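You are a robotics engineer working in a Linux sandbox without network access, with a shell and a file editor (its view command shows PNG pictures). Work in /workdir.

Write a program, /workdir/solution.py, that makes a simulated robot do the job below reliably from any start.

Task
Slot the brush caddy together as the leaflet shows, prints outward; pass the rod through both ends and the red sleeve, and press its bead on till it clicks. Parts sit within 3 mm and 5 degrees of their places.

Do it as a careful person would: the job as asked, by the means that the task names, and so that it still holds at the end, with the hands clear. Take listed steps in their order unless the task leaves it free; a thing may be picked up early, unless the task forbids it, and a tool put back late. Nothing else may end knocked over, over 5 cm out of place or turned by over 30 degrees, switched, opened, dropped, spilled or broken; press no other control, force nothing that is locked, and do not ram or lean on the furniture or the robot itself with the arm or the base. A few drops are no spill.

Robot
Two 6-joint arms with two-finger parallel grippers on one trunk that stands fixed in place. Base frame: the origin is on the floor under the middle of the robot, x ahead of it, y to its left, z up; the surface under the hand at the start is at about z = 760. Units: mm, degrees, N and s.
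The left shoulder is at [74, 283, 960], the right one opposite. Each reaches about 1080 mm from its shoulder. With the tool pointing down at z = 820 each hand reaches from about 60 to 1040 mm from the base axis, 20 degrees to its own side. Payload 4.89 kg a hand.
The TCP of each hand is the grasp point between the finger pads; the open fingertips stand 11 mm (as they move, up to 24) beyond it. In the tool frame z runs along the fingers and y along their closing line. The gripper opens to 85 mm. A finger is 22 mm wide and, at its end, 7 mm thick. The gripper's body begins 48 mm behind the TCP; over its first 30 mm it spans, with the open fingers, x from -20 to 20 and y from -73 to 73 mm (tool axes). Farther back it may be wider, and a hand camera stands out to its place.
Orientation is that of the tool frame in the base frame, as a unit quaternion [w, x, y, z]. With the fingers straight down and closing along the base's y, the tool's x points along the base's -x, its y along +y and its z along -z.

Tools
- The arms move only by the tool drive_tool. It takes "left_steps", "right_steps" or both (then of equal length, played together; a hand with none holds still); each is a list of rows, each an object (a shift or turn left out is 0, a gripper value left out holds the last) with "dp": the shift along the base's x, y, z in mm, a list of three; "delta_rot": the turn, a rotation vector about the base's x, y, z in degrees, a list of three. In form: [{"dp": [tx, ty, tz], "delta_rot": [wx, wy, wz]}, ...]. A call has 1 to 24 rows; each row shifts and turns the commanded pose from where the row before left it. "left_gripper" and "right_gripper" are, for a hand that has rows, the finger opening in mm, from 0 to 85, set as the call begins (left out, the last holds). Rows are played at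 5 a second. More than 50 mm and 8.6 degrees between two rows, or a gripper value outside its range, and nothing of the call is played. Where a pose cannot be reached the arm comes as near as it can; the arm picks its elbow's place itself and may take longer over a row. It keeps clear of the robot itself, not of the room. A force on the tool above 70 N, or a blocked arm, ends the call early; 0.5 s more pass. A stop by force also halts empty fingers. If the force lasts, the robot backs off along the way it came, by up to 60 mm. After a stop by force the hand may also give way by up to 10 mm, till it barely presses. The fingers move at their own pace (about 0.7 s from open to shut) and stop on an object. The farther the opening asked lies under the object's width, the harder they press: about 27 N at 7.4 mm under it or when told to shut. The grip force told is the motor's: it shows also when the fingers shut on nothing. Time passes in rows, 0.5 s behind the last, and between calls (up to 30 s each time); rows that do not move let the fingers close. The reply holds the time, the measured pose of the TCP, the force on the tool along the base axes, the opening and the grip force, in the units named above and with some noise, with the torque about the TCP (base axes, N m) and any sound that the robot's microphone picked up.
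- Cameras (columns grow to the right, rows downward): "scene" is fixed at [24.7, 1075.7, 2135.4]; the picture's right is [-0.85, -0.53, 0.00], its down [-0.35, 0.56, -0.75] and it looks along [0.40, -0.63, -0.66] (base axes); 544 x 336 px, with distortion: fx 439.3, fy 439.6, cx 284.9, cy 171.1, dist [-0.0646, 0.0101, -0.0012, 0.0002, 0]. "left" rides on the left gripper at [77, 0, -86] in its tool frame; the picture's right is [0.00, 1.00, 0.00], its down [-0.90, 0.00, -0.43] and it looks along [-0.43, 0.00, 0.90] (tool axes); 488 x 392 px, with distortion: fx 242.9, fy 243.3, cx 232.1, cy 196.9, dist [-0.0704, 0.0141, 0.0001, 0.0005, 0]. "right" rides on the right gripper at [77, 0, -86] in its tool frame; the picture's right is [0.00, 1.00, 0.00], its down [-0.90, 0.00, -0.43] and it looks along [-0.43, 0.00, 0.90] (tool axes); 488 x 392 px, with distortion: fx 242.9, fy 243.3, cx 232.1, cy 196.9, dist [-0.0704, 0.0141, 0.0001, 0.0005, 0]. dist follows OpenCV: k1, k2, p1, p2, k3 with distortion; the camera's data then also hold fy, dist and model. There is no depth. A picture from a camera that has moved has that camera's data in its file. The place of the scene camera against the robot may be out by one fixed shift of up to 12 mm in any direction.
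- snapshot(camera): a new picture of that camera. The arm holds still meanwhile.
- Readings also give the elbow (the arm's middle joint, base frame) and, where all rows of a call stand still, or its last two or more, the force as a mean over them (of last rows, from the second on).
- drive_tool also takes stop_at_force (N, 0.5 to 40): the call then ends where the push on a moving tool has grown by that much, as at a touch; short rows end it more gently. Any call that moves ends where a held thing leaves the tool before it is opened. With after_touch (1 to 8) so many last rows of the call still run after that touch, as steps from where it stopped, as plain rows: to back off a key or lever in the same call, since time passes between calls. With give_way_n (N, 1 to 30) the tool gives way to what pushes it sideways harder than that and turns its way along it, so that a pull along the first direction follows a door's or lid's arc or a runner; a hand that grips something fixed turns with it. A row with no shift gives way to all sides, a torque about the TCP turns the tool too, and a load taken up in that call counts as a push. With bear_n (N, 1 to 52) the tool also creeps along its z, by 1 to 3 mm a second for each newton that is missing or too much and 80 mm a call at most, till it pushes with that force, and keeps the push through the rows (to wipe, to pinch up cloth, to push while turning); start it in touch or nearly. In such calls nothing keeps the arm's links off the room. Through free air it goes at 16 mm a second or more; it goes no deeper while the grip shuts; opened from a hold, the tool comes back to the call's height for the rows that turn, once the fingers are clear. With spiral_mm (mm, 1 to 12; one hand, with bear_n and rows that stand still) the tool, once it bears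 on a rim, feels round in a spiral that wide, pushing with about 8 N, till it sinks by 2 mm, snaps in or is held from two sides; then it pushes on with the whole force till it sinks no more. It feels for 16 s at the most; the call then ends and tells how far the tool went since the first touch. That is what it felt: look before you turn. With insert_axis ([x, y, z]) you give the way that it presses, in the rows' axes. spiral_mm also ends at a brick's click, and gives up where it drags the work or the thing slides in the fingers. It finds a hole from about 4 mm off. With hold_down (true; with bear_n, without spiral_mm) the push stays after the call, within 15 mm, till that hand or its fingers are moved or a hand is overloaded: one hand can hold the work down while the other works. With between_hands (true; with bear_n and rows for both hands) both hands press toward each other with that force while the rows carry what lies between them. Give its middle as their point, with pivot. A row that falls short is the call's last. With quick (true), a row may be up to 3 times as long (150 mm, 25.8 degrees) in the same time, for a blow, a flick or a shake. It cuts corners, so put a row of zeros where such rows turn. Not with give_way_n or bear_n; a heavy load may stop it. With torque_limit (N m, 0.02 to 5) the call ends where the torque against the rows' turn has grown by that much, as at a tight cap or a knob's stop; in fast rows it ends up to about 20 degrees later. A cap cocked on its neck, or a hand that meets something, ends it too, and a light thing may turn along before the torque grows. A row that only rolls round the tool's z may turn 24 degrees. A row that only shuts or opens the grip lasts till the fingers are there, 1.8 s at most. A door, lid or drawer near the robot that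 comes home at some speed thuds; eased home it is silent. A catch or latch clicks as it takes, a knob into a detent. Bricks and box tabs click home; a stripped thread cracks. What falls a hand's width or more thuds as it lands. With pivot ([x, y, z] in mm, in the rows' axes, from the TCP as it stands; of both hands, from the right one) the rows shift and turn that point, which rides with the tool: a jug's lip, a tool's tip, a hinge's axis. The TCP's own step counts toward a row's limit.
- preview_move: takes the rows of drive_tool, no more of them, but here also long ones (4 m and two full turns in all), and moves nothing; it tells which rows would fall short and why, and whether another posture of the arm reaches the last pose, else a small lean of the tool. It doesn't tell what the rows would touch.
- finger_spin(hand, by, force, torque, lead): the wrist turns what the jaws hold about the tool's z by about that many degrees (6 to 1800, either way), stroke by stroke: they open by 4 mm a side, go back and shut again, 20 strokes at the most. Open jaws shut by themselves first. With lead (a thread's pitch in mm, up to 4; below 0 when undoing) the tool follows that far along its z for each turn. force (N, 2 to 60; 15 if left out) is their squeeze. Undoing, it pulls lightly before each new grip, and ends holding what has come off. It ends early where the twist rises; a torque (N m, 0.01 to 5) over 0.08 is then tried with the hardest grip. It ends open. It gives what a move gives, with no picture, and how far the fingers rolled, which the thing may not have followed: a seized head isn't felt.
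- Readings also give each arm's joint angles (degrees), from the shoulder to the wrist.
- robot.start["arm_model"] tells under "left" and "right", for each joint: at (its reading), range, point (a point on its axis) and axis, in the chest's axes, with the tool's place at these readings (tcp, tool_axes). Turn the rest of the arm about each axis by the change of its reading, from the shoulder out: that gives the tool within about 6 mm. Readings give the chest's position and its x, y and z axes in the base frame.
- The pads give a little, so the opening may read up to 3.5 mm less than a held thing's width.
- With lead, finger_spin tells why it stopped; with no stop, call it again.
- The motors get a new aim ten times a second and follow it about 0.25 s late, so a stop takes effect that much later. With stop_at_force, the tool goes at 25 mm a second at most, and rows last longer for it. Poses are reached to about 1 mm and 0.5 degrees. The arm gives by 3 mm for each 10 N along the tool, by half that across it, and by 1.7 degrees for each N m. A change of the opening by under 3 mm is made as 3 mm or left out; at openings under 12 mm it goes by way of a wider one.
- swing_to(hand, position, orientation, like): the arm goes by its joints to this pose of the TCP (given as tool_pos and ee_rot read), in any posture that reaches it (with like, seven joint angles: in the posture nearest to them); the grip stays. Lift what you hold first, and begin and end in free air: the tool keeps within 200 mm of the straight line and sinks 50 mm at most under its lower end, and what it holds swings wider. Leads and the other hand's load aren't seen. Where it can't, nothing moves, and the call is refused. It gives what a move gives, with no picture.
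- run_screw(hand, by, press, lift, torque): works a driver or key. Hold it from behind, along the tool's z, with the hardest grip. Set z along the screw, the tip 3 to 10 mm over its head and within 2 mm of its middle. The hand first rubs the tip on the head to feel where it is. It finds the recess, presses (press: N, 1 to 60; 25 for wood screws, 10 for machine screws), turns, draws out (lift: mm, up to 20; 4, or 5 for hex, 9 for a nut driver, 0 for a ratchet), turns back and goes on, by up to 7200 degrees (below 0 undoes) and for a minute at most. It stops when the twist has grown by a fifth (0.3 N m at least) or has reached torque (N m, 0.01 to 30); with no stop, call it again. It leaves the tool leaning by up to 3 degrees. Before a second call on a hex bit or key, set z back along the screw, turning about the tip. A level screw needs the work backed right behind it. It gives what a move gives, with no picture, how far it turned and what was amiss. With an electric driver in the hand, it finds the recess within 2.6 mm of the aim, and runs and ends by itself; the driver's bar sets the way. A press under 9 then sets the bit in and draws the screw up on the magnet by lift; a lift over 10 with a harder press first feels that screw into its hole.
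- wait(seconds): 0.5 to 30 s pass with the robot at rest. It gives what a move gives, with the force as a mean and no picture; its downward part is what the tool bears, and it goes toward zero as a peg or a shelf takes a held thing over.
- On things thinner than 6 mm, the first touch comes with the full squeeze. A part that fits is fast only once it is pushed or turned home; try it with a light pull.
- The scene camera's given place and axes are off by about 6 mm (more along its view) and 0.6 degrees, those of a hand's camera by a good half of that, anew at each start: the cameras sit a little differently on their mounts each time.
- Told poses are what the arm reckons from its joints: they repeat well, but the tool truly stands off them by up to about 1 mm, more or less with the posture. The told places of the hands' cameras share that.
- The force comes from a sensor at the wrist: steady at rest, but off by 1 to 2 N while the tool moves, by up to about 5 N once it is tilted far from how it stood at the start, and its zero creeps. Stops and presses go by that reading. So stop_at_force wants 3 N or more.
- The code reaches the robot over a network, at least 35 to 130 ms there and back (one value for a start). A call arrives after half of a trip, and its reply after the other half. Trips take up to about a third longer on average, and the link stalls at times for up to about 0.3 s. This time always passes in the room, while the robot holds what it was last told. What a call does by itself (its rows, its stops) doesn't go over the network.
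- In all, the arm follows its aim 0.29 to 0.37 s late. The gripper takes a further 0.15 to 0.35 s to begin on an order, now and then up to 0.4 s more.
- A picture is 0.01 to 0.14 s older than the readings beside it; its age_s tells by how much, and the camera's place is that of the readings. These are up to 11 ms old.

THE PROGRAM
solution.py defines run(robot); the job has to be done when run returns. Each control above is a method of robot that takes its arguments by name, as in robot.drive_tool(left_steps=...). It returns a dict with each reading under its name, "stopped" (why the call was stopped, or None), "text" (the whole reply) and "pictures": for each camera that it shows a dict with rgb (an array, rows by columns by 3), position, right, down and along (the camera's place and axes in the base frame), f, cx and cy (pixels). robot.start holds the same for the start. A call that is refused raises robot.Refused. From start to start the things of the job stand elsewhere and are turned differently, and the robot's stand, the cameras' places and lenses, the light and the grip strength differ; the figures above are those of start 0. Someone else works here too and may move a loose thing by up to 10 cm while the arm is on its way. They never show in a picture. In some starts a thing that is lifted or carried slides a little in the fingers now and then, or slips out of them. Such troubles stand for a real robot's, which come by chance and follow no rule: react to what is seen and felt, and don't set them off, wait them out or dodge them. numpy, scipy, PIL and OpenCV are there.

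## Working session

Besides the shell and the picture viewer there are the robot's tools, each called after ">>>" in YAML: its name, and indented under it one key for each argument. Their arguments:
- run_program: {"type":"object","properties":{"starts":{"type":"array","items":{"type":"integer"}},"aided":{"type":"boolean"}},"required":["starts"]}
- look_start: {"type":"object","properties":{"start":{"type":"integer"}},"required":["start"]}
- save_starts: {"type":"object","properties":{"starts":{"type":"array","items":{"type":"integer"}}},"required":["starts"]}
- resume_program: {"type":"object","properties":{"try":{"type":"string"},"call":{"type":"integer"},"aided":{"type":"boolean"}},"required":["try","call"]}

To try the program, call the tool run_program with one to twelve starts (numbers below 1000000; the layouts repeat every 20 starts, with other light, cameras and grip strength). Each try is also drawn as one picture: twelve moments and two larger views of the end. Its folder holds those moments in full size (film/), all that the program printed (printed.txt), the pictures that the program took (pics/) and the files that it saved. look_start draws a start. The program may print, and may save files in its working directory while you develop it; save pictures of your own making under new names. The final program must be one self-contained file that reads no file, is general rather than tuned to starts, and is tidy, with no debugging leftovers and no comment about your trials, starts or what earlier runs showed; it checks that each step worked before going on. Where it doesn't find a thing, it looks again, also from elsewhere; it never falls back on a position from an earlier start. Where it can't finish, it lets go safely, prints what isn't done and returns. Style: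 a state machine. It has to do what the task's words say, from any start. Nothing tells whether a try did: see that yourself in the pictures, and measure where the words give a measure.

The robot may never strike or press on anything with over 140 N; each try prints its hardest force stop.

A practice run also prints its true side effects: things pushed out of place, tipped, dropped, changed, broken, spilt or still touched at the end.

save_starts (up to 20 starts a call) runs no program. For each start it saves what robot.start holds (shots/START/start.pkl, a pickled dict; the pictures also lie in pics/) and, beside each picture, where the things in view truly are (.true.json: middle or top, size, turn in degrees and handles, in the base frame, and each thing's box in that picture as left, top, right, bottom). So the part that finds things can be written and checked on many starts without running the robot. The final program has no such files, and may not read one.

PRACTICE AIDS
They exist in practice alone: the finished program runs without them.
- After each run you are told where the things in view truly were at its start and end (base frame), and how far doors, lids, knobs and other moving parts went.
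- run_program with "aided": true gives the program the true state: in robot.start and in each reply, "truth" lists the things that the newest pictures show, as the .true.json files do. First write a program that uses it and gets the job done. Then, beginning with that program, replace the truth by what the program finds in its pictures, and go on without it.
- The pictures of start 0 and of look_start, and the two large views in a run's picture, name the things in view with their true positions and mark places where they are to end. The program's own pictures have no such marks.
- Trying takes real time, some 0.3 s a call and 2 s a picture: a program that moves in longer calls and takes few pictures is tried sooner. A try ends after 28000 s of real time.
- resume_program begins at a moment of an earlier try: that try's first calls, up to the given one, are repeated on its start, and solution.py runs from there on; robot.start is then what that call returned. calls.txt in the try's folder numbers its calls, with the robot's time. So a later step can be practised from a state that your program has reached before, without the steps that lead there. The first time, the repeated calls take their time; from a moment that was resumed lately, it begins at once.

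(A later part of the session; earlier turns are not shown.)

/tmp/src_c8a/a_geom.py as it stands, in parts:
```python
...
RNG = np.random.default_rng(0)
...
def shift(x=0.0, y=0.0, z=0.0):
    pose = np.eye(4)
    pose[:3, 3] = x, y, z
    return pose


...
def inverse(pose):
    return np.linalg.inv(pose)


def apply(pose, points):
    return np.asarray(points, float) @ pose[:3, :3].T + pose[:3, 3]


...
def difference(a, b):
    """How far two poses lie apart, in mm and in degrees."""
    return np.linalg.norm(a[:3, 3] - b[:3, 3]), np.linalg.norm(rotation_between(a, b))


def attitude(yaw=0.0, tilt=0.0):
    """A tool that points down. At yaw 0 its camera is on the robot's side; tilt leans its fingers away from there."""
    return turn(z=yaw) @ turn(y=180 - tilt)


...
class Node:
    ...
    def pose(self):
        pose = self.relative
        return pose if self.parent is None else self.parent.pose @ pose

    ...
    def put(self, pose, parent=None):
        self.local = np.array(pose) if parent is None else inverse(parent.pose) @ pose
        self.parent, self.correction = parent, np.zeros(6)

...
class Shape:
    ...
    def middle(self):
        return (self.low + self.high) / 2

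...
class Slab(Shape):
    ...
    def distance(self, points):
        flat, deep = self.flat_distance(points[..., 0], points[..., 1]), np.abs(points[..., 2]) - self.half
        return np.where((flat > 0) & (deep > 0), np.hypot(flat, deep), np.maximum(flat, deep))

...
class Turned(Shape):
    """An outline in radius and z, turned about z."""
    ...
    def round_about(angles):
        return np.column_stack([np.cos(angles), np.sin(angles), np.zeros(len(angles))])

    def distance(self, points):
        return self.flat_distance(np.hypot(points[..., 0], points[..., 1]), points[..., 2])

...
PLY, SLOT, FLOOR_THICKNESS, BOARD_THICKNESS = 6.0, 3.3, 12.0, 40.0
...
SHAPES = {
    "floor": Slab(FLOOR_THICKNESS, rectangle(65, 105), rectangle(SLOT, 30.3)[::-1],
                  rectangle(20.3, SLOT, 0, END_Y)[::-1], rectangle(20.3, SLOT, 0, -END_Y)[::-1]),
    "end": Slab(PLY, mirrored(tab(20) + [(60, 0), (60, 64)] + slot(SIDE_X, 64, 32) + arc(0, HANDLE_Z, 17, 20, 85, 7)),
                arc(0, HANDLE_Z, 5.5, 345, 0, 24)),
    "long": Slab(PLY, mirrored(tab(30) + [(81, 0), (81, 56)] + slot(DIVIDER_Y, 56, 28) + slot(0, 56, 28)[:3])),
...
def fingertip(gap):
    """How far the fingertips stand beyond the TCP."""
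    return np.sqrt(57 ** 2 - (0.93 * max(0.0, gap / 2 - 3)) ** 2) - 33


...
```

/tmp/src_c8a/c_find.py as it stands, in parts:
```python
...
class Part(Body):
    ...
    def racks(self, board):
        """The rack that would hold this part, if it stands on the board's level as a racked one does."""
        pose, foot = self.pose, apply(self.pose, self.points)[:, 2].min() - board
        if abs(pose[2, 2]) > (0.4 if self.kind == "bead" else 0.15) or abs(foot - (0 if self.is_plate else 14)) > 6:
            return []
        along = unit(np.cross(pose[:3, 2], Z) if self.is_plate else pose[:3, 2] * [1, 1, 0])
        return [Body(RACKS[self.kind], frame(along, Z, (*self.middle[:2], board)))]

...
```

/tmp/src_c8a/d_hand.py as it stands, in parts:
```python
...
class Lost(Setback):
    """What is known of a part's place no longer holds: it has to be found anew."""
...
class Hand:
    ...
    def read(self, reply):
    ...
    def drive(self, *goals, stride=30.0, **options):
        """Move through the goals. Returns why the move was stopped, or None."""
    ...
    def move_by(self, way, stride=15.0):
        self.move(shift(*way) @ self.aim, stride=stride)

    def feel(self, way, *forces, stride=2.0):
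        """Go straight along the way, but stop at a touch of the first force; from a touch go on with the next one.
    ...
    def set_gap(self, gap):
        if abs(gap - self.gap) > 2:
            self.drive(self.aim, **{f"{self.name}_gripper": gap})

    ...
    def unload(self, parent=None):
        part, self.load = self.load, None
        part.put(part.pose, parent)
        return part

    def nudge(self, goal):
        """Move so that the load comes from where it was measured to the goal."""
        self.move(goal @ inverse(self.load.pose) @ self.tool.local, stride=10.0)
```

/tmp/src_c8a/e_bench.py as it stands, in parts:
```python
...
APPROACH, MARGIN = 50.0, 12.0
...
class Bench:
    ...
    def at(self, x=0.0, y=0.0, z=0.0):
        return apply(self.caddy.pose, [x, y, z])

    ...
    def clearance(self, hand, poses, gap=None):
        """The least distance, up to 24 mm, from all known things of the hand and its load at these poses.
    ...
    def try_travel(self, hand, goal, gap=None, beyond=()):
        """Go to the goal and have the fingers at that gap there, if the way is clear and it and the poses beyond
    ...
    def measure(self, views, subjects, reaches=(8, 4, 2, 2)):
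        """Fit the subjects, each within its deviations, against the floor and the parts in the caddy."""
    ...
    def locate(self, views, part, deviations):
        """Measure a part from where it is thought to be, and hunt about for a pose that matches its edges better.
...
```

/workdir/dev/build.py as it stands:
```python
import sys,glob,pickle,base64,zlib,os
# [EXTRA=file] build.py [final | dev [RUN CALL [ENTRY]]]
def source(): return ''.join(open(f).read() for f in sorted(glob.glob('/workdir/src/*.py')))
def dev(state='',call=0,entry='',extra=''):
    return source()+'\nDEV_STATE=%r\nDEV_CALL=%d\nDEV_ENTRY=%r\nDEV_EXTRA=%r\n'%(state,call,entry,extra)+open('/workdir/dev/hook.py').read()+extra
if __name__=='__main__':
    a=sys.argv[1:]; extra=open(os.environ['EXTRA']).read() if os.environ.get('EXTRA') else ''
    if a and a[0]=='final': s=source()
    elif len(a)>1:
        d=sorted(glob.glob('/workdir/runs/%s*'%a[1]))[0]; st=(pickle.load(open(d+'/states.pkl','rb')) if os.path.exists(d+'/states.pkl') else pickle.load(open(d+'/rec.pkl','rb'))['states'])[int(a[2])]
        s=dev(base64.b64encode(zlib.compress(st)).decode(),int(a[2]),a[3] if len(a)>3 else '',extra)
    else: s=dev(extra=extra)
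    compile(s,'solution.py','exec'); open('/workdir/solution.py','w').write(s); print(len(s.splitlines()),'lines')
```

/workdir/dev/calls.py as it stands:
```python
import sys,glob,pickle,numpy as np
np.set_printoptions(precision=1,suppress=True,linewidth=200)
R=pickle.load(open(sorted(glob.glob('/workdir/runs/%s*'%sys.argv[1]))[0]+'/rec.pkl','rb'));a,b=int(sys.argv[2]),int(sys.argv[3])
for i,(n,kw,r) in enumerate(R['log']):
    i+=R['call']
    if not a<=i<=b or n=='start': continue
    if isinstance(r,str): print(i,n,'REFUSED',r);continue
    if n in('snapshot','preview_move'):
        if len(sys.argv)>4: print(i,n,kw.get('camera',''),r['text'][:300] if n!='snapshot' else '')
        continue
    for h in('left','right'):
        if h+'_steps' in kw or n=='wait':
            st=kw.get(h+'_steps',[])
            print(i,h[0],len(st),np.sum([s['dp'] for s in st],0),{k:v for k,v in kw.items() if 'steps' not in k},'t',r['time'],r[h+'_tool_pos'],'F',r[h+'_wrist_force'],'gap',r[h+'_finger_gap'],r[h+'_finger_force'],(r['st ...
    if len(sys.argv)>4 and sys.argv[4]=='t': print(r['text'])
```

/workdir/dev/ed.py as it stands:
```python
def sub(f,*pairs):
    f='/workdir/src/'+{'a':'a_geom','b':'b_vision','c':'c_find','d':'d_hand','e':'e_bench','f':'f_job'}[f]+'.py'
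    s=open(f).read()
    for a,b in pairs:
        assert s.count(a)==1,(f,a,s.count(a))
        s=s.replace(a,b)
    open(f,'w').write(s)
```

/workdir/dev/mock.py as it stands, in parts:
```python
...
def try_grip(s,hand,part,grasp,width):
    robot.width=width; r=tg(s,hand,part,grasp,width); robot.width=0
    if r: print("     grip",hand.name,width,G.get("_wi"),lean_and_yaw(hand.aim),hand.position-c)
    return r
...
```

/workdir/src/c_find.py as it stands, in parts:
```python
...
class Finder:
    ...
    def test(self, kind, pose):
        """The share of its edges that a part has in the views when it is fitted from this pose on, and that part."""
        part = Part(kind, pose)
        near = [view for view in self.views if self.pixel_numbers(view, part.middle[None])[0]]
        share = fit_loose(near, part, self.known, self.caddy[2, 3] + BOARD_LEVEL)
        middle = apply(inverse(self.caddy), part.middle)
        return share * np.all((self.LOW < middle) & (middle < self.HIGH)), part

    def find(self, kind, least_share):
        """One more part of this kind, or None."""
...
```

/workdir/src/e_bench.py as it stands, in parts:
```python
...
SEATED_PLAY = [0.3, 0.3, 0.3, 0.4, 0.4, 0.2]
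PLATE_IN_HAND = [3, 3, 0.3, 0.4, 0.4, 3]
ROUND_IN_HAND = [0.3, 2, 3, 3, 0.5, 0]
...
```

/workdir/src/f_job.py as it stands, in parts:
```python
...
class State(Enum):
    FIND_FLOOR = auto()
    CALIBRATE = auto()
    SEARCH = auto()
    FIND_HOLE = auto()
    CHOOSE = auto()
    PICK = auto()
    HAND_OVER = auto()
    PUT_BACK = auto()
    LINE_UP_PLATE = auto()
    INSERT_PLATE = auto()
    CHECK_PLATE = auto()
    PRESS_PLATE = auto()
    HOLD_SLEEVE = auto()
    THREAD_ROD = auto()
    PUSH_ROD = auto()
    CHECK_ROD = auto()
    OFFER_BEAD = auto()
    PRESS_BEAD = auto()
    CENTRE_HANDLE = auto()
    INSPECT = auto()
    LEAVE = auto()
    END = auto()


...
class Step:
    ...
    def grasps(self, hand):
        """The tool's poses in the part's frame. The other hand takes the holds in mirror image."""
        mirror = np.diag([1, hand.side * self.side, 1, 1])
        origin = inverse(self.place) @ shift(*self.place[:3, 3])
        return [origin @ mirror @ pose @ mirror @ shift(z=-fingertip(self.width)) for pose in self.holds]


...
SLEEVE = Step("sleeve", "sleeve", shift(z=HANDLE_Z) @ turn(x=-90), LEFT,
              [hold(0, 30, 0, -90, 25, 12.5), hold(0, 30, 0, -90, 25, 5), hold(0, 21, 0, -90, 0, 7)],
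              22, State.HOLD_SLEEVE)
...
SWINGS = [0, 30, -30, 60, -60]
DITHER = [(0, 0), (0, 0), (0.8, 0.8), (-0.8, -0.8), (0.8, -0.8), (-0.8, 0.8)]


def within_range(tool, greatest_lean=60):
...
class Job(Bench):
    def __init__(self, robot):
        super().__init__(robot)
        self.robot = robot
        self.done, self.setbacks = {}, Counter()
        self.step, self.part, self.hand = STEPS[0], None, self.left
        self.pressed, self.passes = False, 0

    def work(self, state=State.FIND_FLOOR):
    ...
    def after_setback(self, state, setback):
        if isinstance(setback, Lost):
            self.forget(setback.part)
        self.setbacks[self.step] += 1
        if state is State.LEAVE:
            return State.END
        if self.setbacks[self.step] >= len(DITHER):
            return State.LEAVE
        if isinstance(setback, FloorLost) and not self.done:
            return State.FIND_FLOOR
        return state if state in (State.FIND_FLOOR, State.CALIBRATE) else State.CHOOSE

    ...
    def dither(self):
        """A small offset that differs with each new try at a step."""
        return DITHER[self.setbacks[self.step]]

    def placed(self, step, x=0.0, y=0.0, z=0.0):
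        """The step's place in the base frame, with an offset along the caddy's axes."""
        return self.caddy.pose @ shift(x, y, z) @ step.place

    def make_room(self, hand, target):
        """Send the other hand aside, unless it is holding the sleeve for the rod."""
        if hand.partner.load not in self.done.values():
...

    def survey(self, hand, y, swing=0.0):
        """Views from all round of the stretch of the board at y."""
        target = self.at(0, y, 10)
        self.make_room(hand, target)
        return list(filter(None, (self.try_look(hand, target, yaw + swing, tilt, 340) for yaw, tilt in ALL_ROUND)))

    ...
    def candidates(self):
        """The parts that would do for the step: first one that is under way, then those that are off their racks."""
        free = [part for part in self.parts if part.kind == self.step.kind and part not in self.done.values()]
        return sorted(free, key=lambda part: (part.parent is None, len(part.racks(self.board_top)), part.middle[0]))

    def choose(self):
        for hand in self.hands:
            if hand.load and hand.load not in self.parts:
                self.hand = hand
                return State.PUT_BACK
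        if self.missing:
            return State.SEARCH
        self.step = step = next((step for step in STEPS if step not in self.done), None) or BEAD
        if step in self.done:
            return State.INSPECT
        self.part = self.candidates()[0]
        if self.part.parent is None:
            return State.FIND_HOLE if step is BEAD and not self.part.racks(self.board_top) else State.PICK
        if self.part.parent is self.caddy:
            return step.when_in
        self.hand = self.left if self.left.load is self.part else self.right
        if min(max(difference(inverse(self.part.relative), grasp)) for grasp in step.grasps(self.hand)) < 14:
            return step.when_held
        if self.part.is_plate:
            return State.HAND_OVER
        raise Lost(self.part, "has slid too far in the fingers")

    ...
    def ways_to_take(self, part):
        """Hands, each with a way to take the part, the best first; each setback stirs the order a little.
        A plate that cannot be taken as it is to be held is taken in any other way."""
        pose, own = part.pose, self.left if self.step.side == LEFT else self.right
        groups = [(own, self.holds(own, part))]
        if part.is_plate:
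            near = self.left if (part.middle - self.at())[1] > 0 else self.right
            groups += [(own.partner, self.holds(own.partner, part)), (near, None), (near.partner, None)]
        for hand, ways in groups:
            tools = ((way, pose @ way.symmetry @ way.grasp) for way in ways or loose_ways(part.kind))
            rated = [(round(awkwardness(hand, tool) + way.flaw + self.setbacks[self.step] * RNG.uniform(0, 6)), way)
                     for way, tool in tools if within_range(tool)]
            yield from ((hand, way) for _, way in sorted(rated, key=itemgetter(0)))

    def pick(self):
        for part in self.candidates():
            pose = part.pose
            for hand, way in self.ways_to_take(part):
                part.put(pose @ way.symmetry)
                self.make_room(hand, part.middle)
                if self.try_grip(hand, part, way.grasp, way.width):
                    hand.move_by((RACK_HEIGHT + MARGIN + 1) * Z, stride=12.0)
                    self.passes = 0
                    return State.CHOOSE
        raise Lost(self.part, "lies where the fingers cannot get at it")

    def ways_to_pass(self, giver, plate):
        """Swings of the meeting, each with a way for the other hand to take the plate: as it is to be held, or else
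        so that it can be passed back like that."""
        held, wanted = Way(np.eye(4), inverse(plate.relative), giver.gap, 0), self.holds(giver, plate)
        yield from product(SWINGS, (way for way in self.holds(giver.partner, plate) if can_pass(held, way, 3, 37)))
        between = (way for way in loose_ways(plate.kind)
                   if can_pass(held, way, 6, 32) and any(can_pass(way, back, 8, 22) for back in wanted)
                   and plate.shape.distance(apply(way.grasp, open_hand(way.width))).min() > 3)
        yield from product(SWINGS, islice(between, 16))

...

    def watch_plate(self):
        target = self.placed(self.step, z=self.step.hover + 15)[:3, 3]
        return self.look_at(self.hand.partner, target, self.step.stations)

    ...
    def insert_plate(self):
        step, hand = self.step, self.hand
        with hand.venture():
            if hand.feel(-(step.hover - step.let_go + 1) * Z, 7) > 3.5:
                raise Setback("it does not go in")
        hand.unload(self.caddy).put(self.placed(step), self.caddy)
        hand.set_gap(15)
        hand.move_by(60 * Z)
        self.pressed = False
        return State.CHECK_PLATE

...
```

View /tmp/a.png

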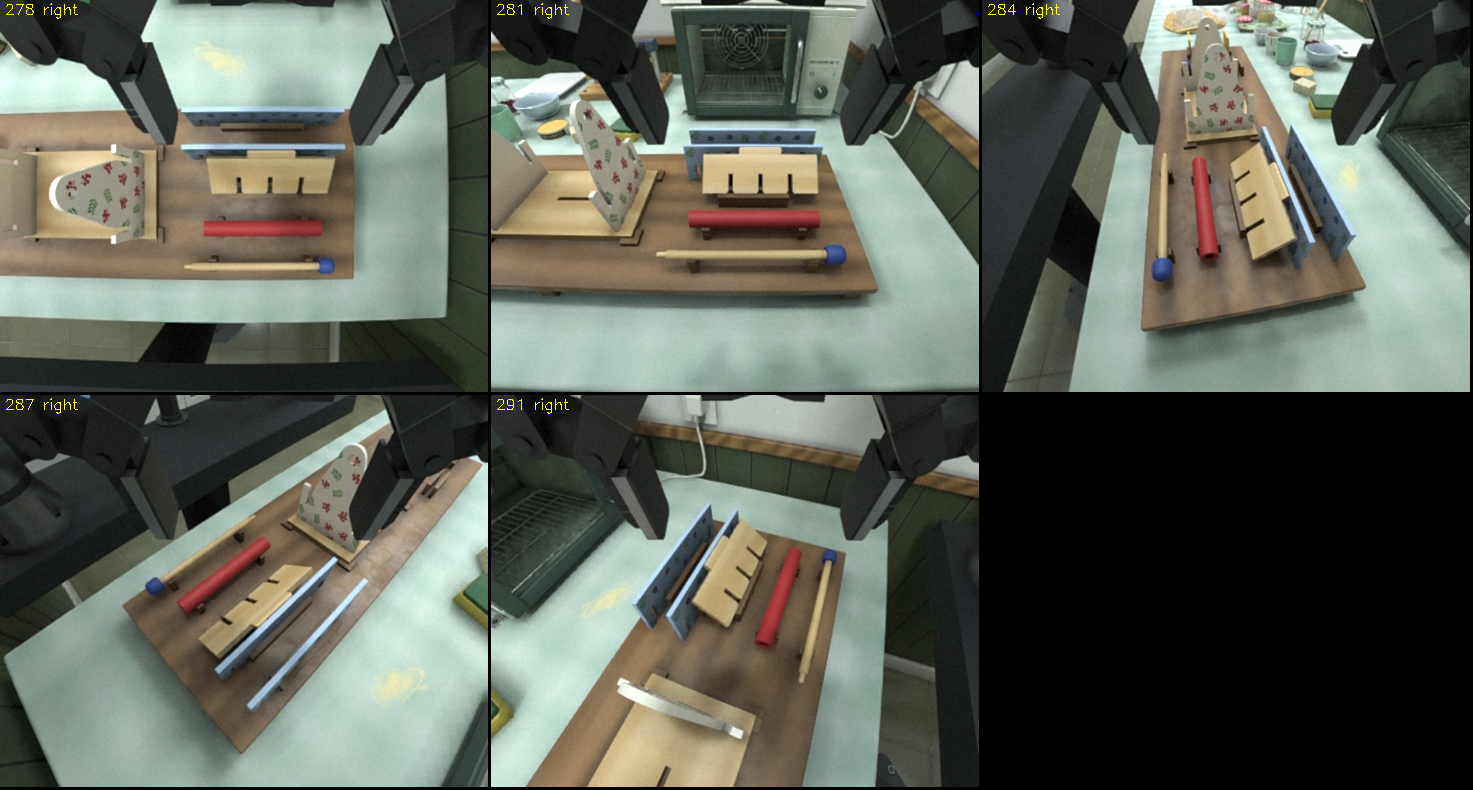

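```bash
cd /workdir && PYTHONPATH=dev python - <<'E'
from ed import sub
sub('c',
('''        middle = apply(inverse(self.caddy), part.middle)
        return share * np.all((self.LOW < middle) & (middle < self.HIGH)), part
''','''        middle = apply(inverse(self.caddy), part.middle)
        new = all(body.distance(part.middle) > 2 for body in self.known if body.shape is part.shape)
        return share * (new and np.all((self.LOW < middle) & (middle < self.HIGH))), part
'''))
sub('e',
('''PLATE_IN_HAND =''','''PLATE_IN_MORTISE = [0.3, 0.3, 0.3, 5, 0.4, 0.2]
PLATE_IN_HAND ='''))
sub('f',
('''    PICK = auto()
''','''    PICK = auto()
    DISLODGE = auto()
'''),
('''    LINE_UP_PLATE = auto()
''','''    STRAIGHTEN = auto()
    LINE_UP_PLATE = auto()
'''),
('''DITHER = [(0, 0), (0, 0), (0.8, 0.8), (-0.8, -0.8), (0.8, -0.8), (-0.8, 0.8)]
''','''DITHER = [(0, 0), (0, 0), (0.8, 0.8), (-0.8, -0.8), (0.8, -0.8), (-0.8, 0.8)]
MOST_SETBACKS = 8
'''),
('''        self.pressed, self.passes = False, 0
''','''        self.pressed, self.jolted, self.passes = False, False, 0
'''),
('''        self.setbacks[self.step] += 1
''','''        self.setbacks[self.step] += 1
        self.jolted = bool(self.done)
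'''),
('''>= len(DITHER):''','''>= MOST_SETBACKS:'''),
('''DITHER[self.setbacks[self.step]]''','''DITHER[self.setbacks[self.step] % len(DITHER)]'''),
('''    def survey(self''','''    def nearer_hand(self, part):
        return self.left if (part.middle - self.at())[1] > 0 else self.right

    def survey(self'''),
('''        """The parts that would do for the step: first one that is under way, then those that are off their racks."""
        free = [part for part in self.parts if part.kind == self.step.kind and part not in self.done.values()]
        return sorted(free, key=lambda part: (part.parent is None, len(part.racks(self.board_top)), part.middle[0]))
''','''        """The parts that would do for the step: first one that is under way, then one that lies in the way at its
        place, then those that are off their racks."""
        free = [part for part in self.parts if part.kind == self.step.kind and part not in self.done.values()]
        place = apply(self.placed(self.step), SHAPES[self.step.kind].middle)
        return sorted(free, key=lambda part: (part.parent is None, np.linalg.norm(part.middle - place) > 40,
                                              len(part.racks(self.board_top)), part.middle[0]))
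'''),
('''        self.part = self.candidates()[0]
''','''        self.part = self.candidates()[0]
        for hand in self.hands:
            if hand.load not in (None, self.part, self.done.get(SLEEVE)):
                raise Lost(hand.load, "is not the part that is needed now")
'''),
('''            return step.when_held
''','''            return State.STRAIGHTEN if self.jolted and self.part.is_plate else step.when_held
'''),
('''            near = self.left if (part.middle - self.at())[1] > 0 else self.right
''','''            near = self.nearer_hand(part)
'''),
('''        raise Lost(self.part, "lies where the fingers cannot get at it")
''','''        if self.setbacks[self.step] > 1:
            return State.DISLODGE
        raise Lost(self.part, "lies where the fingers cannot get at it")

    def dislodge(self):
        """Draw a part that cannot be taken a little way toward more room, with the shut fingers' tips on its top."""
        part, others = self.part, [self.floor, self.board] + self.others(self.part)
        hand, points = self.nearer_hand(part), apply(part.pose, part.points)
        ways = 20 * Turned.round_about(RNG.uniform(0, 2 * np.pi, 12))
        way = min(ways, key=lambda way: sum(np.maximum(10 - body.distance(points + way), 0).sum() for body in others)
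                  + abs((part.middle + way - self.at())[0]))
        spots = points[np.argsort(np.linalg.norm(points - part.middle - 20 * Z, axis=1))[:200:20]]
        self.make_room(hand, part.middle)
        for spot, yaw in product(spots, (0, 90, -90)):
            touching = shift(*spot) @ attitude(yaw) @ shift(z=-fingertip(0))
            if self.try_travel(hand, shift(z=20) @ touching, gap=0):
                if hand.feel(-26 * Z, 3) > 1:
                    hand.drive(shift(*way) @ hand.aim, stride=4.0, bear_n=5)
                    hand.aim = hand.tool.local.copy()
                hand.move_by(APPROACH * Z)
                break
        raise Lost(part, "had to be drawn out of a tight place")
'''),
('''    def watch_plate(self):
''','''    def straighten(self):
        """With the free hand, set the plates upright that a knock has left leaning in their mortises."""
        hand, self.jolted = self.hand.partner, False
        standing = {plate: step for step, plate in self.done.items() if step.kind in ("end", "long")}
        self.measure(self.survey(hand, 0), dict.fromkeys(standing, PLATE_IN_MORTISE), (12, 8, 4, 2))
        for plate, step in standing.items():
            leans = difference(plate.pose, self.placed(step))[1] > 2
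            if leans and self.try_grip(hand, plate, step.grasps(hand)[0], PLY):
                hand.nudge(self.placed(step))
                self.leave_plate(hand, step)
        return State.CHOOSE

    def leave_plate(self, hand, step):
        hand.unload(self.caddy).put(self.placed(step), self.caddy)
        hand.set_gap(15)
        hand.move_by(60 * Z)

    def watch_plate(self):
'''),
('''        hand.unload(self.caddy).put(self.placed(step), self.caddy)
        hand.set_gap(15)
        hand.move_by(60 * Z)
        self.pressed = False
''','''        self.leave_plate(hand, step)
        self.pressed = False
'''))
E
grep -n "#291\|#343" runs/035_start1/log.txt | head; tail -5 runs/035_start1/calls.txt; sed -n 288,294p runs/035_start1/calls.txt | cut -c1-150; cat dev/x_until.py; OMP_NUM_THREADS=1 timeout 500 python dev/mock.py 480 0 VERB=0 | tail -5
```

```text
64:   M26 #291  | floor 0.88/6106
66:[pick] long divider #291 t=451 cpu=66
69:   M27 #343  | floor 0.88/6079
71:[pick] long divider #343 t=575 cpu=120
393 695.0 s drive_tool
394 697.0 s drive_tool
395 697.1 s snapshot
396 725.3 s preview_move
397 728.6 s drive_tool
288 443.7 s preview_move
289 449.3 s drive_tool
290 451.2 s drive_tool
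291 451.4 s snapshot
292 481.5 s preview_move
293 484.8 s drive_tool
294 505.9 s preview_move
# ---- stop once the present step is done
_ch=Job.choose
def _c(self):
    if self.step in self.done and self.step.name==UNTIL: return State.LEAVE
    return _ch(self)
Job.choose=_c
     no view right (10, 45, 200) 14
     no view right (20, 35, 220) 15
     no view right (10, 40, 250) 0
     no view right (10, 40, 300) 16
The caddy is together.
```

```bash
cd /workdir && (echo "UNTIL='near side';Job.jolted=True"; cat dev/x_until.py; sed -n '/^_tg=/,$p' dev/x_drop.py) > /tmp/x.py; EXTRA=/tmp/x.py python dev/build.py dev 035_start1 343
```

```text
2051 lines
```

>>> resume_program:
  try: "035_start1"
  call: 343

```text
start 1: the program ran to its end; ended at 1368 s after 331 calls; force stops 0; side effects: none; picture: runs/036_start1/film.png
truly, at the start (base frame, mm): berry end panel middle [550.0, 225.0, 878.0], turned -90.0 degrees; long divider middle [475.0, -240.0, 833.0], turned -90.0 degrees; flower side panel middle [575.0, -240.0, 832.0], turned -90.0 degrees; flower side panel middle [525.0, -240.0, 832.0], turned -90.0 degrees; short divider middle [540.0, 360.0, 828.0], turned -90.0 degrees; short divider middle [485.0, 360.0, 828.0], turned -90.0 degrees; short divider middle [430.0, 360.0, 828.0], turned -90.0 degrees; handle sleeve middle [422.0, -240.0, 825.0], turned 5.0 degrees; handle rod middle [369.0, -236.0, 827.0], turned 180.0 degrees; drying box door middle [801.0, -226.0, 887.0], turned to 0.0 degrees (shut 0.0, open 110.0); mixing cup middle [732.0, 358.0, 795.0], turned -90.0 degrees; paint cup middle [720.0, 450.0, 790.0], turned -90.0 degrees; bead jar lid middle [870.0, 460.0, 847.0], turned -90.0 degrees; wax tin middle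 [750.0, 245.0, 770.0], turned -90.0 degrees; leaflet middle [930.0, -265.0, 1133.0], turned -90.0 degrees; bead bowl middle [850.0, 340.0, 783.0], turned -90.0 degrees
truly, at the end (base frame, mm): berry end panel middle [470.0, -58.0, 879.0], turned 0.0 degrees; berry end panel middle [469.0, 105.0, 879.0], turned 179.0 degrees; long divider middle [498.0, -250.0, 842.0], turned 90.0 degrees; flower side panel middle [575.0, -240.0, 832.0], turned -90.0 degrees; flower side panel middle [526.0, -240.0, 832.0], turned -90.0 degrees; short divider middle [540.0, 360.0, 828.0], turned -90.0 degrees; short divider middle [485.0, 360.0, 828.0], turned -90.0 degrees; short divider middle [430.0, 360.0, 828.0], turned -90.0 degrees; handle sleeve middle [422.0, -240.0, 825.0], turned -26.0 degrees; handle rod middle [369.0, -236.0, 827.0], turned 180.0 degrees; handle bead middle [415.0, 222.0, 825.0], turned 91.0 degrees; caddy floor middle [470.0, 20.0, 806.0], turned -90.0 degrees; drying box door middle [801.0, -226.0, 887.0], turned to 0.0 degrees (shut 0.0, open 110.0); mixing cup middle [732.0, 358.0, 795.0], turned -90.0 degrees; caddy work board middle [470.0, 20.0, 793.0], turned -90.0 degrees; paint cup middle [720.0, 450.0, 790.0], turned -90.0 degrees
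truly, parts that move: drying box door turns from 0 (shut) to 110 (open) degrees: 0 at the start, 0 to 0 on the way, 0 at the end; drying box knob turns from -35 (shut) to 35 (open) degrees: -35 at the start, -35 to -35 on the way, -35 at the end
Setback in DISLODGE (long divider): the long had to be drawn out of a tight place
Setback in DISLODGE (long divider): the long had to be drawn out of a tight place
Setback in DISLODGE (long divider): the long had to be drawn out of a tight place
Setback in DISLODGE (long divider): the long had to be drawn out of a tight place
Setback in DISLODGE (long divider): the long had to be drawn out of a tight place
Setback in DISLODGE (long divider): the long had to be drawn out of a tight place
Not done: long divider, near side, far side, left short divider, middle short divider, right short divider, sleeve, rod, bead
END #674 t=1368 cpu=333
```

```bash
cd /workdir && head -24 runs/036_start1/log.txt | cut -c1-200; python dev/calls.py 036 343 360 | cut -c1-220
```

```text
[pick] long divider #343 t=0 cpu=1
[dislodge] long divider #345 t=603 cpu=48
   feel #349 right [ -0.  -0. -15.] 10N left 0.3 F[-0.1 -0.3  0.4]
   feel #350 right [ -0.  -0. -26.] 3N left 13.9 F[-0.7 -0.4  0.9]
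!! Setback in DISLODGE (long divider): the long had to be drawn out of a tight place
[search] long divider #352 t=638 cpu=49
   M1 #407  | floor 0.89/6086
   F long 0.63 0.87 0.50 [  28.9 -269.3   30.4] y [-0.77  0.   -0.63] z [-0.63  0.    0.77]
[pick] long divider #407 t=715 cpu=59
[dislodge] long divider #409 t=748 cpu=103
   feel #413 right [ -0.  -0. -15.] 10N left 0.1 F[-0.6 -1.   0.7]
   feel #414 right [ -0.  -0. -26.] 3N left 14.2 F[-0.5 -0.3  0.9]
!! Setback in DISLODGE (long divider): the long had to be drawn out of a tight place
[search] long divider #416 t=782 cpu=103
   M2 #471  | floor 0.88/6089
   F long 0.61 0.88 0.50 [  28.8 -269.3   30.6] y [-0.77  0.   -0.63] z [-0.63  0.    0.77]
[pick] long divider #471 t=858 cpu=113
[dislodge] long divider #473 t=892 cpu=157
   feel #477 right [ -0.  -0. -15.] 10N left -0.5 F[-0.4 -0.4  0.5]
   feel #478 right [ -0.  -0. -26.] 3N left 14.1 F[-1.  -0.6  1. ]
!! Setback in DISLODGE (long divider): the long had to be drawn out of a tight place
[search] long divider #480 t=926 cpu=158
   M3 #535  | floor 0.89/6113
   F long 0.62 0.88 0.50 [  28.7 -269.3   30.6] y [-0.77  0.   -0.63] z [ 0.63 -0.   -0.77]
345 r 13 [  79.9 -249.2  178.9] {} t 603.0 [509.8, -380.1, 1212.4] F [-0.5, 0.1, -0.1] gap 85.1 0.0 
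346 r 1 [0. 0. 0.] {'right_gripper': 0} t 627.7 [509.8, -380.0, 1212.3] F [-0.3, -0.2, -0.2] gap 0.0 21.0 
348 r 12 [  -3.8  132.  -301. ] {} t 631.6 [505.3, -248.6, 911.2] F [0.0, -0.6, 0.6] gap 0.0 21.3 
349 r 3 [  0.   0. -15.] {'stop_at_force': 10} t 632.9 [505.1, -248.5, 896.5] F [-0.1, -0.3, 0.4] gap 0.0 21.5 
350 r 13 [  0.   0. -26.] {'stop_at_force': 3} t 635.2 [505.4, -248.4, 884.2] F [-0.7, -0.4, 0.9] gap 0.0 17.2 stopped in row 8 (right hand): the force on the tool changed
351 r 5 [-19.7  -3.6   0. ] {'bear_n': 5} t 636.9 [485.6, -252.5, 876.9] F [0.1, -0.4, 0.2] gap 0.0 21.5 
352 r 4 [ 0.  0. 50.] {} t 638.5 [485.2, -252.2, 927.1] F [-0.3, -0.1, -0.3] gap 0.0 21.3 
354 r 7 [-36.3 -27.7 145.1] {} t 640.9 [449.3, -279.8, 1072.3] F [-0.2, -0.3, -0.3] gap 0.0 21.5 
356 l 13 [  47.6 -301.5  -20. ] {} t 644.5 [496.4, 17.9, 1052.8] F [0.7, 0.5, 0.6] gap 85.1 0.2 
359 l 8 [-170.5    0.1  -48.4] {} t 647.2 [326.4, 18.6, 1004.4] F [-0.3, -2.0, -0.4] gap 85.1 0.0 
```

```bash
cd /workdir && PYTHONPATH=dev python - <<'E'
import re
s=open('src/f_job.py').read()
a=s.index('    def dislodge(self):'); b=s.index('    def ways_to_pass')
s=s[:a]+'''    def dislodge(self):
        """With the shut fingers, push a part that cannot be taken a little way toward where it has most room."""
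        part, others = self.part, [self.floor, self.board] + self.others(self.part)
        hand, points = self.nearer_hand(part), apply(part.pose, part.points)
        length = part.pose[:3, 0 if part.is_plate else 2]
        ways = Turned.round_about(np.arctan2(length[1], length[0]) + np.arange(8) * np.pi / 4)

        def crowding(way):
            overlap = sum(np.maximum(4 - body.distance(points + far * way), 0).sum()
                          for body, far in product(others, (10, 25, 40)))
            return overlap + 5 * abs((part.middle + 40 * way - self.at())[0])

        self.make_room(hand, part.middle)
        for way, rise in product(sorted(ways, key=crowding), (-5, -1, 4)):
            spread = points - part.middle
            behind = points[np.argmin(spread @ way + 2 * np.linalg.norm(np.cross(spread, way), axis=1))]
            yaw = (np.degrees(np.arctan2(way[1], way[0])) + 90) % 180 - 90
            start = shift(*behind - 18 * way + rise * Z) @ attitude(yaw) @ shift(z=-fingertip(0))
            if self.clearance(hand, [start], gap=0) > 1.5 and self.try_travel(hand, start, gap=0):
                left = hand.feel(45 * way, 6)
                hand.move_by(-min(5, 45 - left) * way)
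                hand.move_by(APPROACH * Z)
                break
        raise Lost(part, "had to be pushed out of a tight place")

'''+s[b:]
s=s.replace('''                left = hand.feel(45 * way, 6)
                hand.move_by(-min(5, 45 - left) * way)
''','''                hand.feel(45 * way, 6)
                hand.move_by(-3 * way)
''')
open('src/f_job.py','w').write(s)
E
EXTRA=/tmp/x.py python dev/build.py dev 035_start1 343
```

```text
2057 lines
```

>>> resume_program:
  try: "035_start1"
  call: 343

```text
start 1: the program ran to its end; ended at 909 s after 177 calls; force stops 0; side effects: none; picture: runs/037_start1/film.png
truly, at the start (base frame, mm): berry end panel middle [550.0, 225.0, 878.0], turned -90.0 degrees; long divider middle [475.0, -240.0, 833.0], turned -90.0 degrees; flower side panel middle [575.0, -240.0, 832.0], turned -90.0 degrees; flower side panel middle [525.0, -240.0, 832.0], turned -90.0 degrees; short divider middle [540.0, 360.0, 828.0], turned -90.0 degrees; short divider middle [485.0, 360.0, 828.0], turned -90.0 degrees; short divider middle [430.0, 360.0, 828.0], turned -90.0 degrees; handle sleeve middle [422.0, -240.0, 825.0], turned 5.0 degrees; handle rod middle [369.0, -236.0, 827.0], turned 180.0 degrees; drying box door middle [801.0, -226.0, 887.0], turned to 0.0 degrees (shut 0.0, open 110.0); mixing cup middle [732.0, 358.0, 795.0], turned -90.0 degrees; paint cup middle [720.0, 450.0, 790.0], turned -90.0 degrees; bead jar lid middle [870.0, 460.0, 847.0], turned -90.0 degrees; wax tin middle [750.0, 245.0, 770.0], turned -90.0 degrees; leaflet middle [930.0, -265.0, 1133.0], turned -90.0 degrees; bead bowl middle [850.0, 340.0, 783.0], turned -90.0 degrees
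truly, at the end (base frame, mm): berry end panel middle [469.0, -65.0, 879.0], turned 0.0 degrees; berry end panel middle [470.0, 105.0, 879.0], turned 180.0 degrees; long divider middle [469.0, 20.0, 834.0], turned -90.0 degrees; flower side panel middle [575.0, -240.0, 832.0], turned -90.0 degrees; flower side panel middle [425.0, 20.0, 844.0], turned -90.0 degrees; short divider middle [540.0, 360.0, 828.0], turned -90.0 degrees; short divider middle [485.0, 360.0, 828.0], turned -90.0 degrees; short divider middle [430.0, 360.0, 828.0], turned -90.0 degrees; handle sleeve middle [422.0, -240.0, 825.0], turned 1.0 degrees; handle rod middle [369.0, -236.0, 827.0], turned 180.0 degrees; handle bead middle [415.0, 222.0, 825.0], turned 91.0 degrees; drying box door middle [801.0, -226.0, 887.0], turned to 0.0 degrees (shut 0.0, open 110.0); caddy floor middle [470.0, 20.0, 806.0], turned -90.0 degrees; mixing cup middle [732.0, 358.0, 795.0], turned -90.0 degrees; caddy work board middle [470.0, 20.0, 793.0], turned -90.0 degrees; paint cup middle [720.0, 450.0, 790.0], turned -90.0 degrees
truly, parts that move: drying box door turns from 0 (shut) to 110 (open) degrees: 0 at the start, 0 to 0 on the way, 0 at the end; drying box knob turns from -35 (shut) to 35 (open) degrees: -35 at the start, -35 to -35 on the way, -35 at the end
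Setback in DISLODGE (long divider): the long had to be pushed out of a tight place
Not done: far side, left short divider, middle short divider, right short divider, sleeve, rod, bead
END #520 t=908 cpu=76
```

```bash
cd /workdir && head -40 runs/037_start1/log.txt | cut -c1-200
```

```text
[pick] long divider #343 t=0 cpu=1
[dislodge] long divider #345 t=602 cpu=47
   feel #349 right [ -0.  -0. -30.] 10N left 0.3 F[-0.2 -0.1  0.3]
   feel #350 right [ -0.1 -45.    0. ] 6N left 0.4 F[-0.4  0.4  0.1]
!! Setback in DISLODGE (long divider): the long had to be pushed out of a tight place
[search] long divider #352 t=641 cpu=47
   M1 #407  | floor 0.88/6140
   F long 0.50 0.88 0.48 [  28.8 -306.2   30.3] y [-0.78  0.01 -0.63] z [-0.63 -0.    0.78]
[pick] long divider #407 t=720 cpu=58
   L #412 long d[-1.   0.2  0.7] r[-0.4  0.2 -0.2] 0.91  (M2 0.91/499 | M3 0.91/500)
   feel #414 right [ 31.6  -0.2 -38.8] 6N left -0.1 F[ 0.1 -2.7  0.5]
   GRIP right 56 tips [-80.  28. -14.] dir [-0.26  0.   -0.97] lean [-16. -38.   0.  84.] gap 56.0
[hand_over] long divider #417 t=745 cpu=59
   #418 left hand would fall short: row 9 (row 9: joint 6 at its end (1 is at the shoulder); short by 12.0 mm and 6.0 degrees; another posture of the arm reac
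   L #425 long d[-0.3  0.6 -0. ] r[ 0.5 -0.8  0.4] 0.92  (M4 0.92/477 | M5 0.93/483)
   feel #427 left [ -0.1 -34.9 -35.8] 6N left 0.0 F[ 0.2 -1.3 -0.3]
   GRIP left 6.0 tips [ 0. 33.  0.] dir [ 0.09 -1.   -0.  ] lean [-45.   1.   0. -16.] gap 5.9
[straighten] long divider #433 t=769 cpu=60
   M6 #452 end d[-0.1  0.3 -0. ] r[0.3 0.  0.1] 0.82/389 0.74/321 0.77/255 0.85/423
      end d[-0.2  0.4 -3.3] r[-2.4  0.3  0.2] 0.47/369 0.44/418 0.62/511 0.54/419 | floor 0.92/2371
   L #456 end d[-0.3  3.1 -2.9] r[-2.5 -0.5  0.7] 0.73  (M7 0.59/333 | M8 0.74/279)
   feel #458 right [  0.   -2.5 -49.9] 6N left 0.5 F[ 0.2 -0.5  1. ]
   GRIP right 6.0 tips [  0. 108.   0.] dir [ 0. -1.  0.] lean [-5. -1.  0. -0.] gap 5.9
[line_up_plate] long divider #463 t=814 cpu=63
   feel #469 left [  -0.   -0. -135.] 10N left -0.0 F[-0.1 -1.3 -0.3]
   M9 #473  | floor 0.90/729
   L #474 long d[0.4 1.4 0.4] r[-0.   0.  -0.2] 0.80  (M10 0.81/326 0.79/501 | M11 0.83/334 0.79/560)
   L #477 long d[-0.5 -0.6  0.1] r[-0.3 -0.1 -0.1] 0.73  (M12 0.73/326 0.74/524 | M13 0.73/326 0.74/524)
[insert_plate] long divider #478 t=839 cpu=67
   feel #479 left [ -0.  -0. -17.] 7N left 0.8 F[-0.3 -1.3  2.6]
[check_plate] long divider #481 t=844 cpu=67
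   L #485 long d[-0.4  0.1 -0.4] r[-0.  0. -0.] 0.82  (M14 0.82/501 0.81/567 | M15 0.82/503 0.81/567)
[pick] near side #485 t=846 cpu=67
   L #491 side d[-0.2  1.5  0.4] r[ 0.1 -0.   1.3] 0.96  (M16 0.96/819 | M17 0.97/818)
   feel #493 right [  0.   0. -50.] 6N left 0.2 F[ 0.2 -0.5  0.7]
   GRIP right 6.0 tips [ 0. 36.  0.] dir [-0. -1. -0.] lean [-1. -0.  0. 90.] gap 5.9
[line_up_plate] near side #496 t=866 cpu=69
   feel #499 right [ -0.   -0.  -87.3] 10N left 0.1 F[-0.4 -0.6  0.1]
   M18 #503  | floor 0.78/525
   L #504 side d[ 0.8 -1.7  0.1] r[-0.  -0.1 -1.5] 0.91  (M19 0.95/275 0.91/612 | M20 0.95/275 0.91/612)
```

```bash
cd /workdir && PYTHONPATH=dev python - <<'E'
from ed import sub
sub('f',('''        standing = {plate: step for step, plate in self.done.items() if step.kind in ("end", "long")}
        self.measure(self.survey(hand, 0), dict.fromkeys(standing, PLATE_IN_MORTISE), (12, 8, 4, 2))
        for plate, step in standing.items():
            leans = difference(plate.pose, self.placed(step))[1] > 2
            if leans and self.try_grip(hand, plate, step.grasps(hand)[0], PLY):
''','''        views = self.survey(hand, 0)
        standing = {step: plate for step, plate in self.done.items() if step.kind in ("end", "long")}
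        for plate in standing.values():
            self.locate(views, plate, PLATE_IN_MORTISE)
        for step, plate in standing.items():
            leans = difference(plate.pose, self.placed(step))[1] > 2
            if leans and self.try_grip(hand, plate, step.grasps(hand)[0], PLY):
'''))
E
OMP_NUM_THREADS=1 python dev/replay.py 037 from=433 | head -8 | cut -c1-250
```

```text
[straighten] long divider #433 t=0 cpu=1
   L #452 end d[-0.1  0.3 -0. ] r[0.3 0.  0.1] 0.80  (M1 0.82/389 0.74/320 0.72/272 | M2 0.82/390 0.75/321 0.72/269)
   L #452 end d[-0.3  0.5 -5.4] r[-4.8 -0.1  0.2] 0.79  (M3 0.42/374 0.44/418 0.48/528 | M4 0.78/343 0.83/398 0.78/475)
   L #456 end d[ 0.1  0.2 -0.1] r[-0.  -0.2  0.2] 0.73  (M5 0.74/283 | M6 0.74/281)
   feel #458 right [  0.   -4.8 -49.8] 6N left 3.3 F[ 0.2 -0.5  1. ]
Setback in STRAIGHTEN (long divider): the end has something in the fingers' way
[search] long divider #459 t=809 cpu=6
replay diverges at 460 preview_move
```

```bash
cd /workdir && (echo "DROP=dict(end=1,long=1,side=1,short=1,sleeve=1,rod=1,bead=1);SKIP=['left end'];UNTIL='';MAXS=6"; cat dev/x_drop.py) > /tmp/x.py; EXTRA=/tmp/x.py python dev/build.py dev
```

```text
2094 lines
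```

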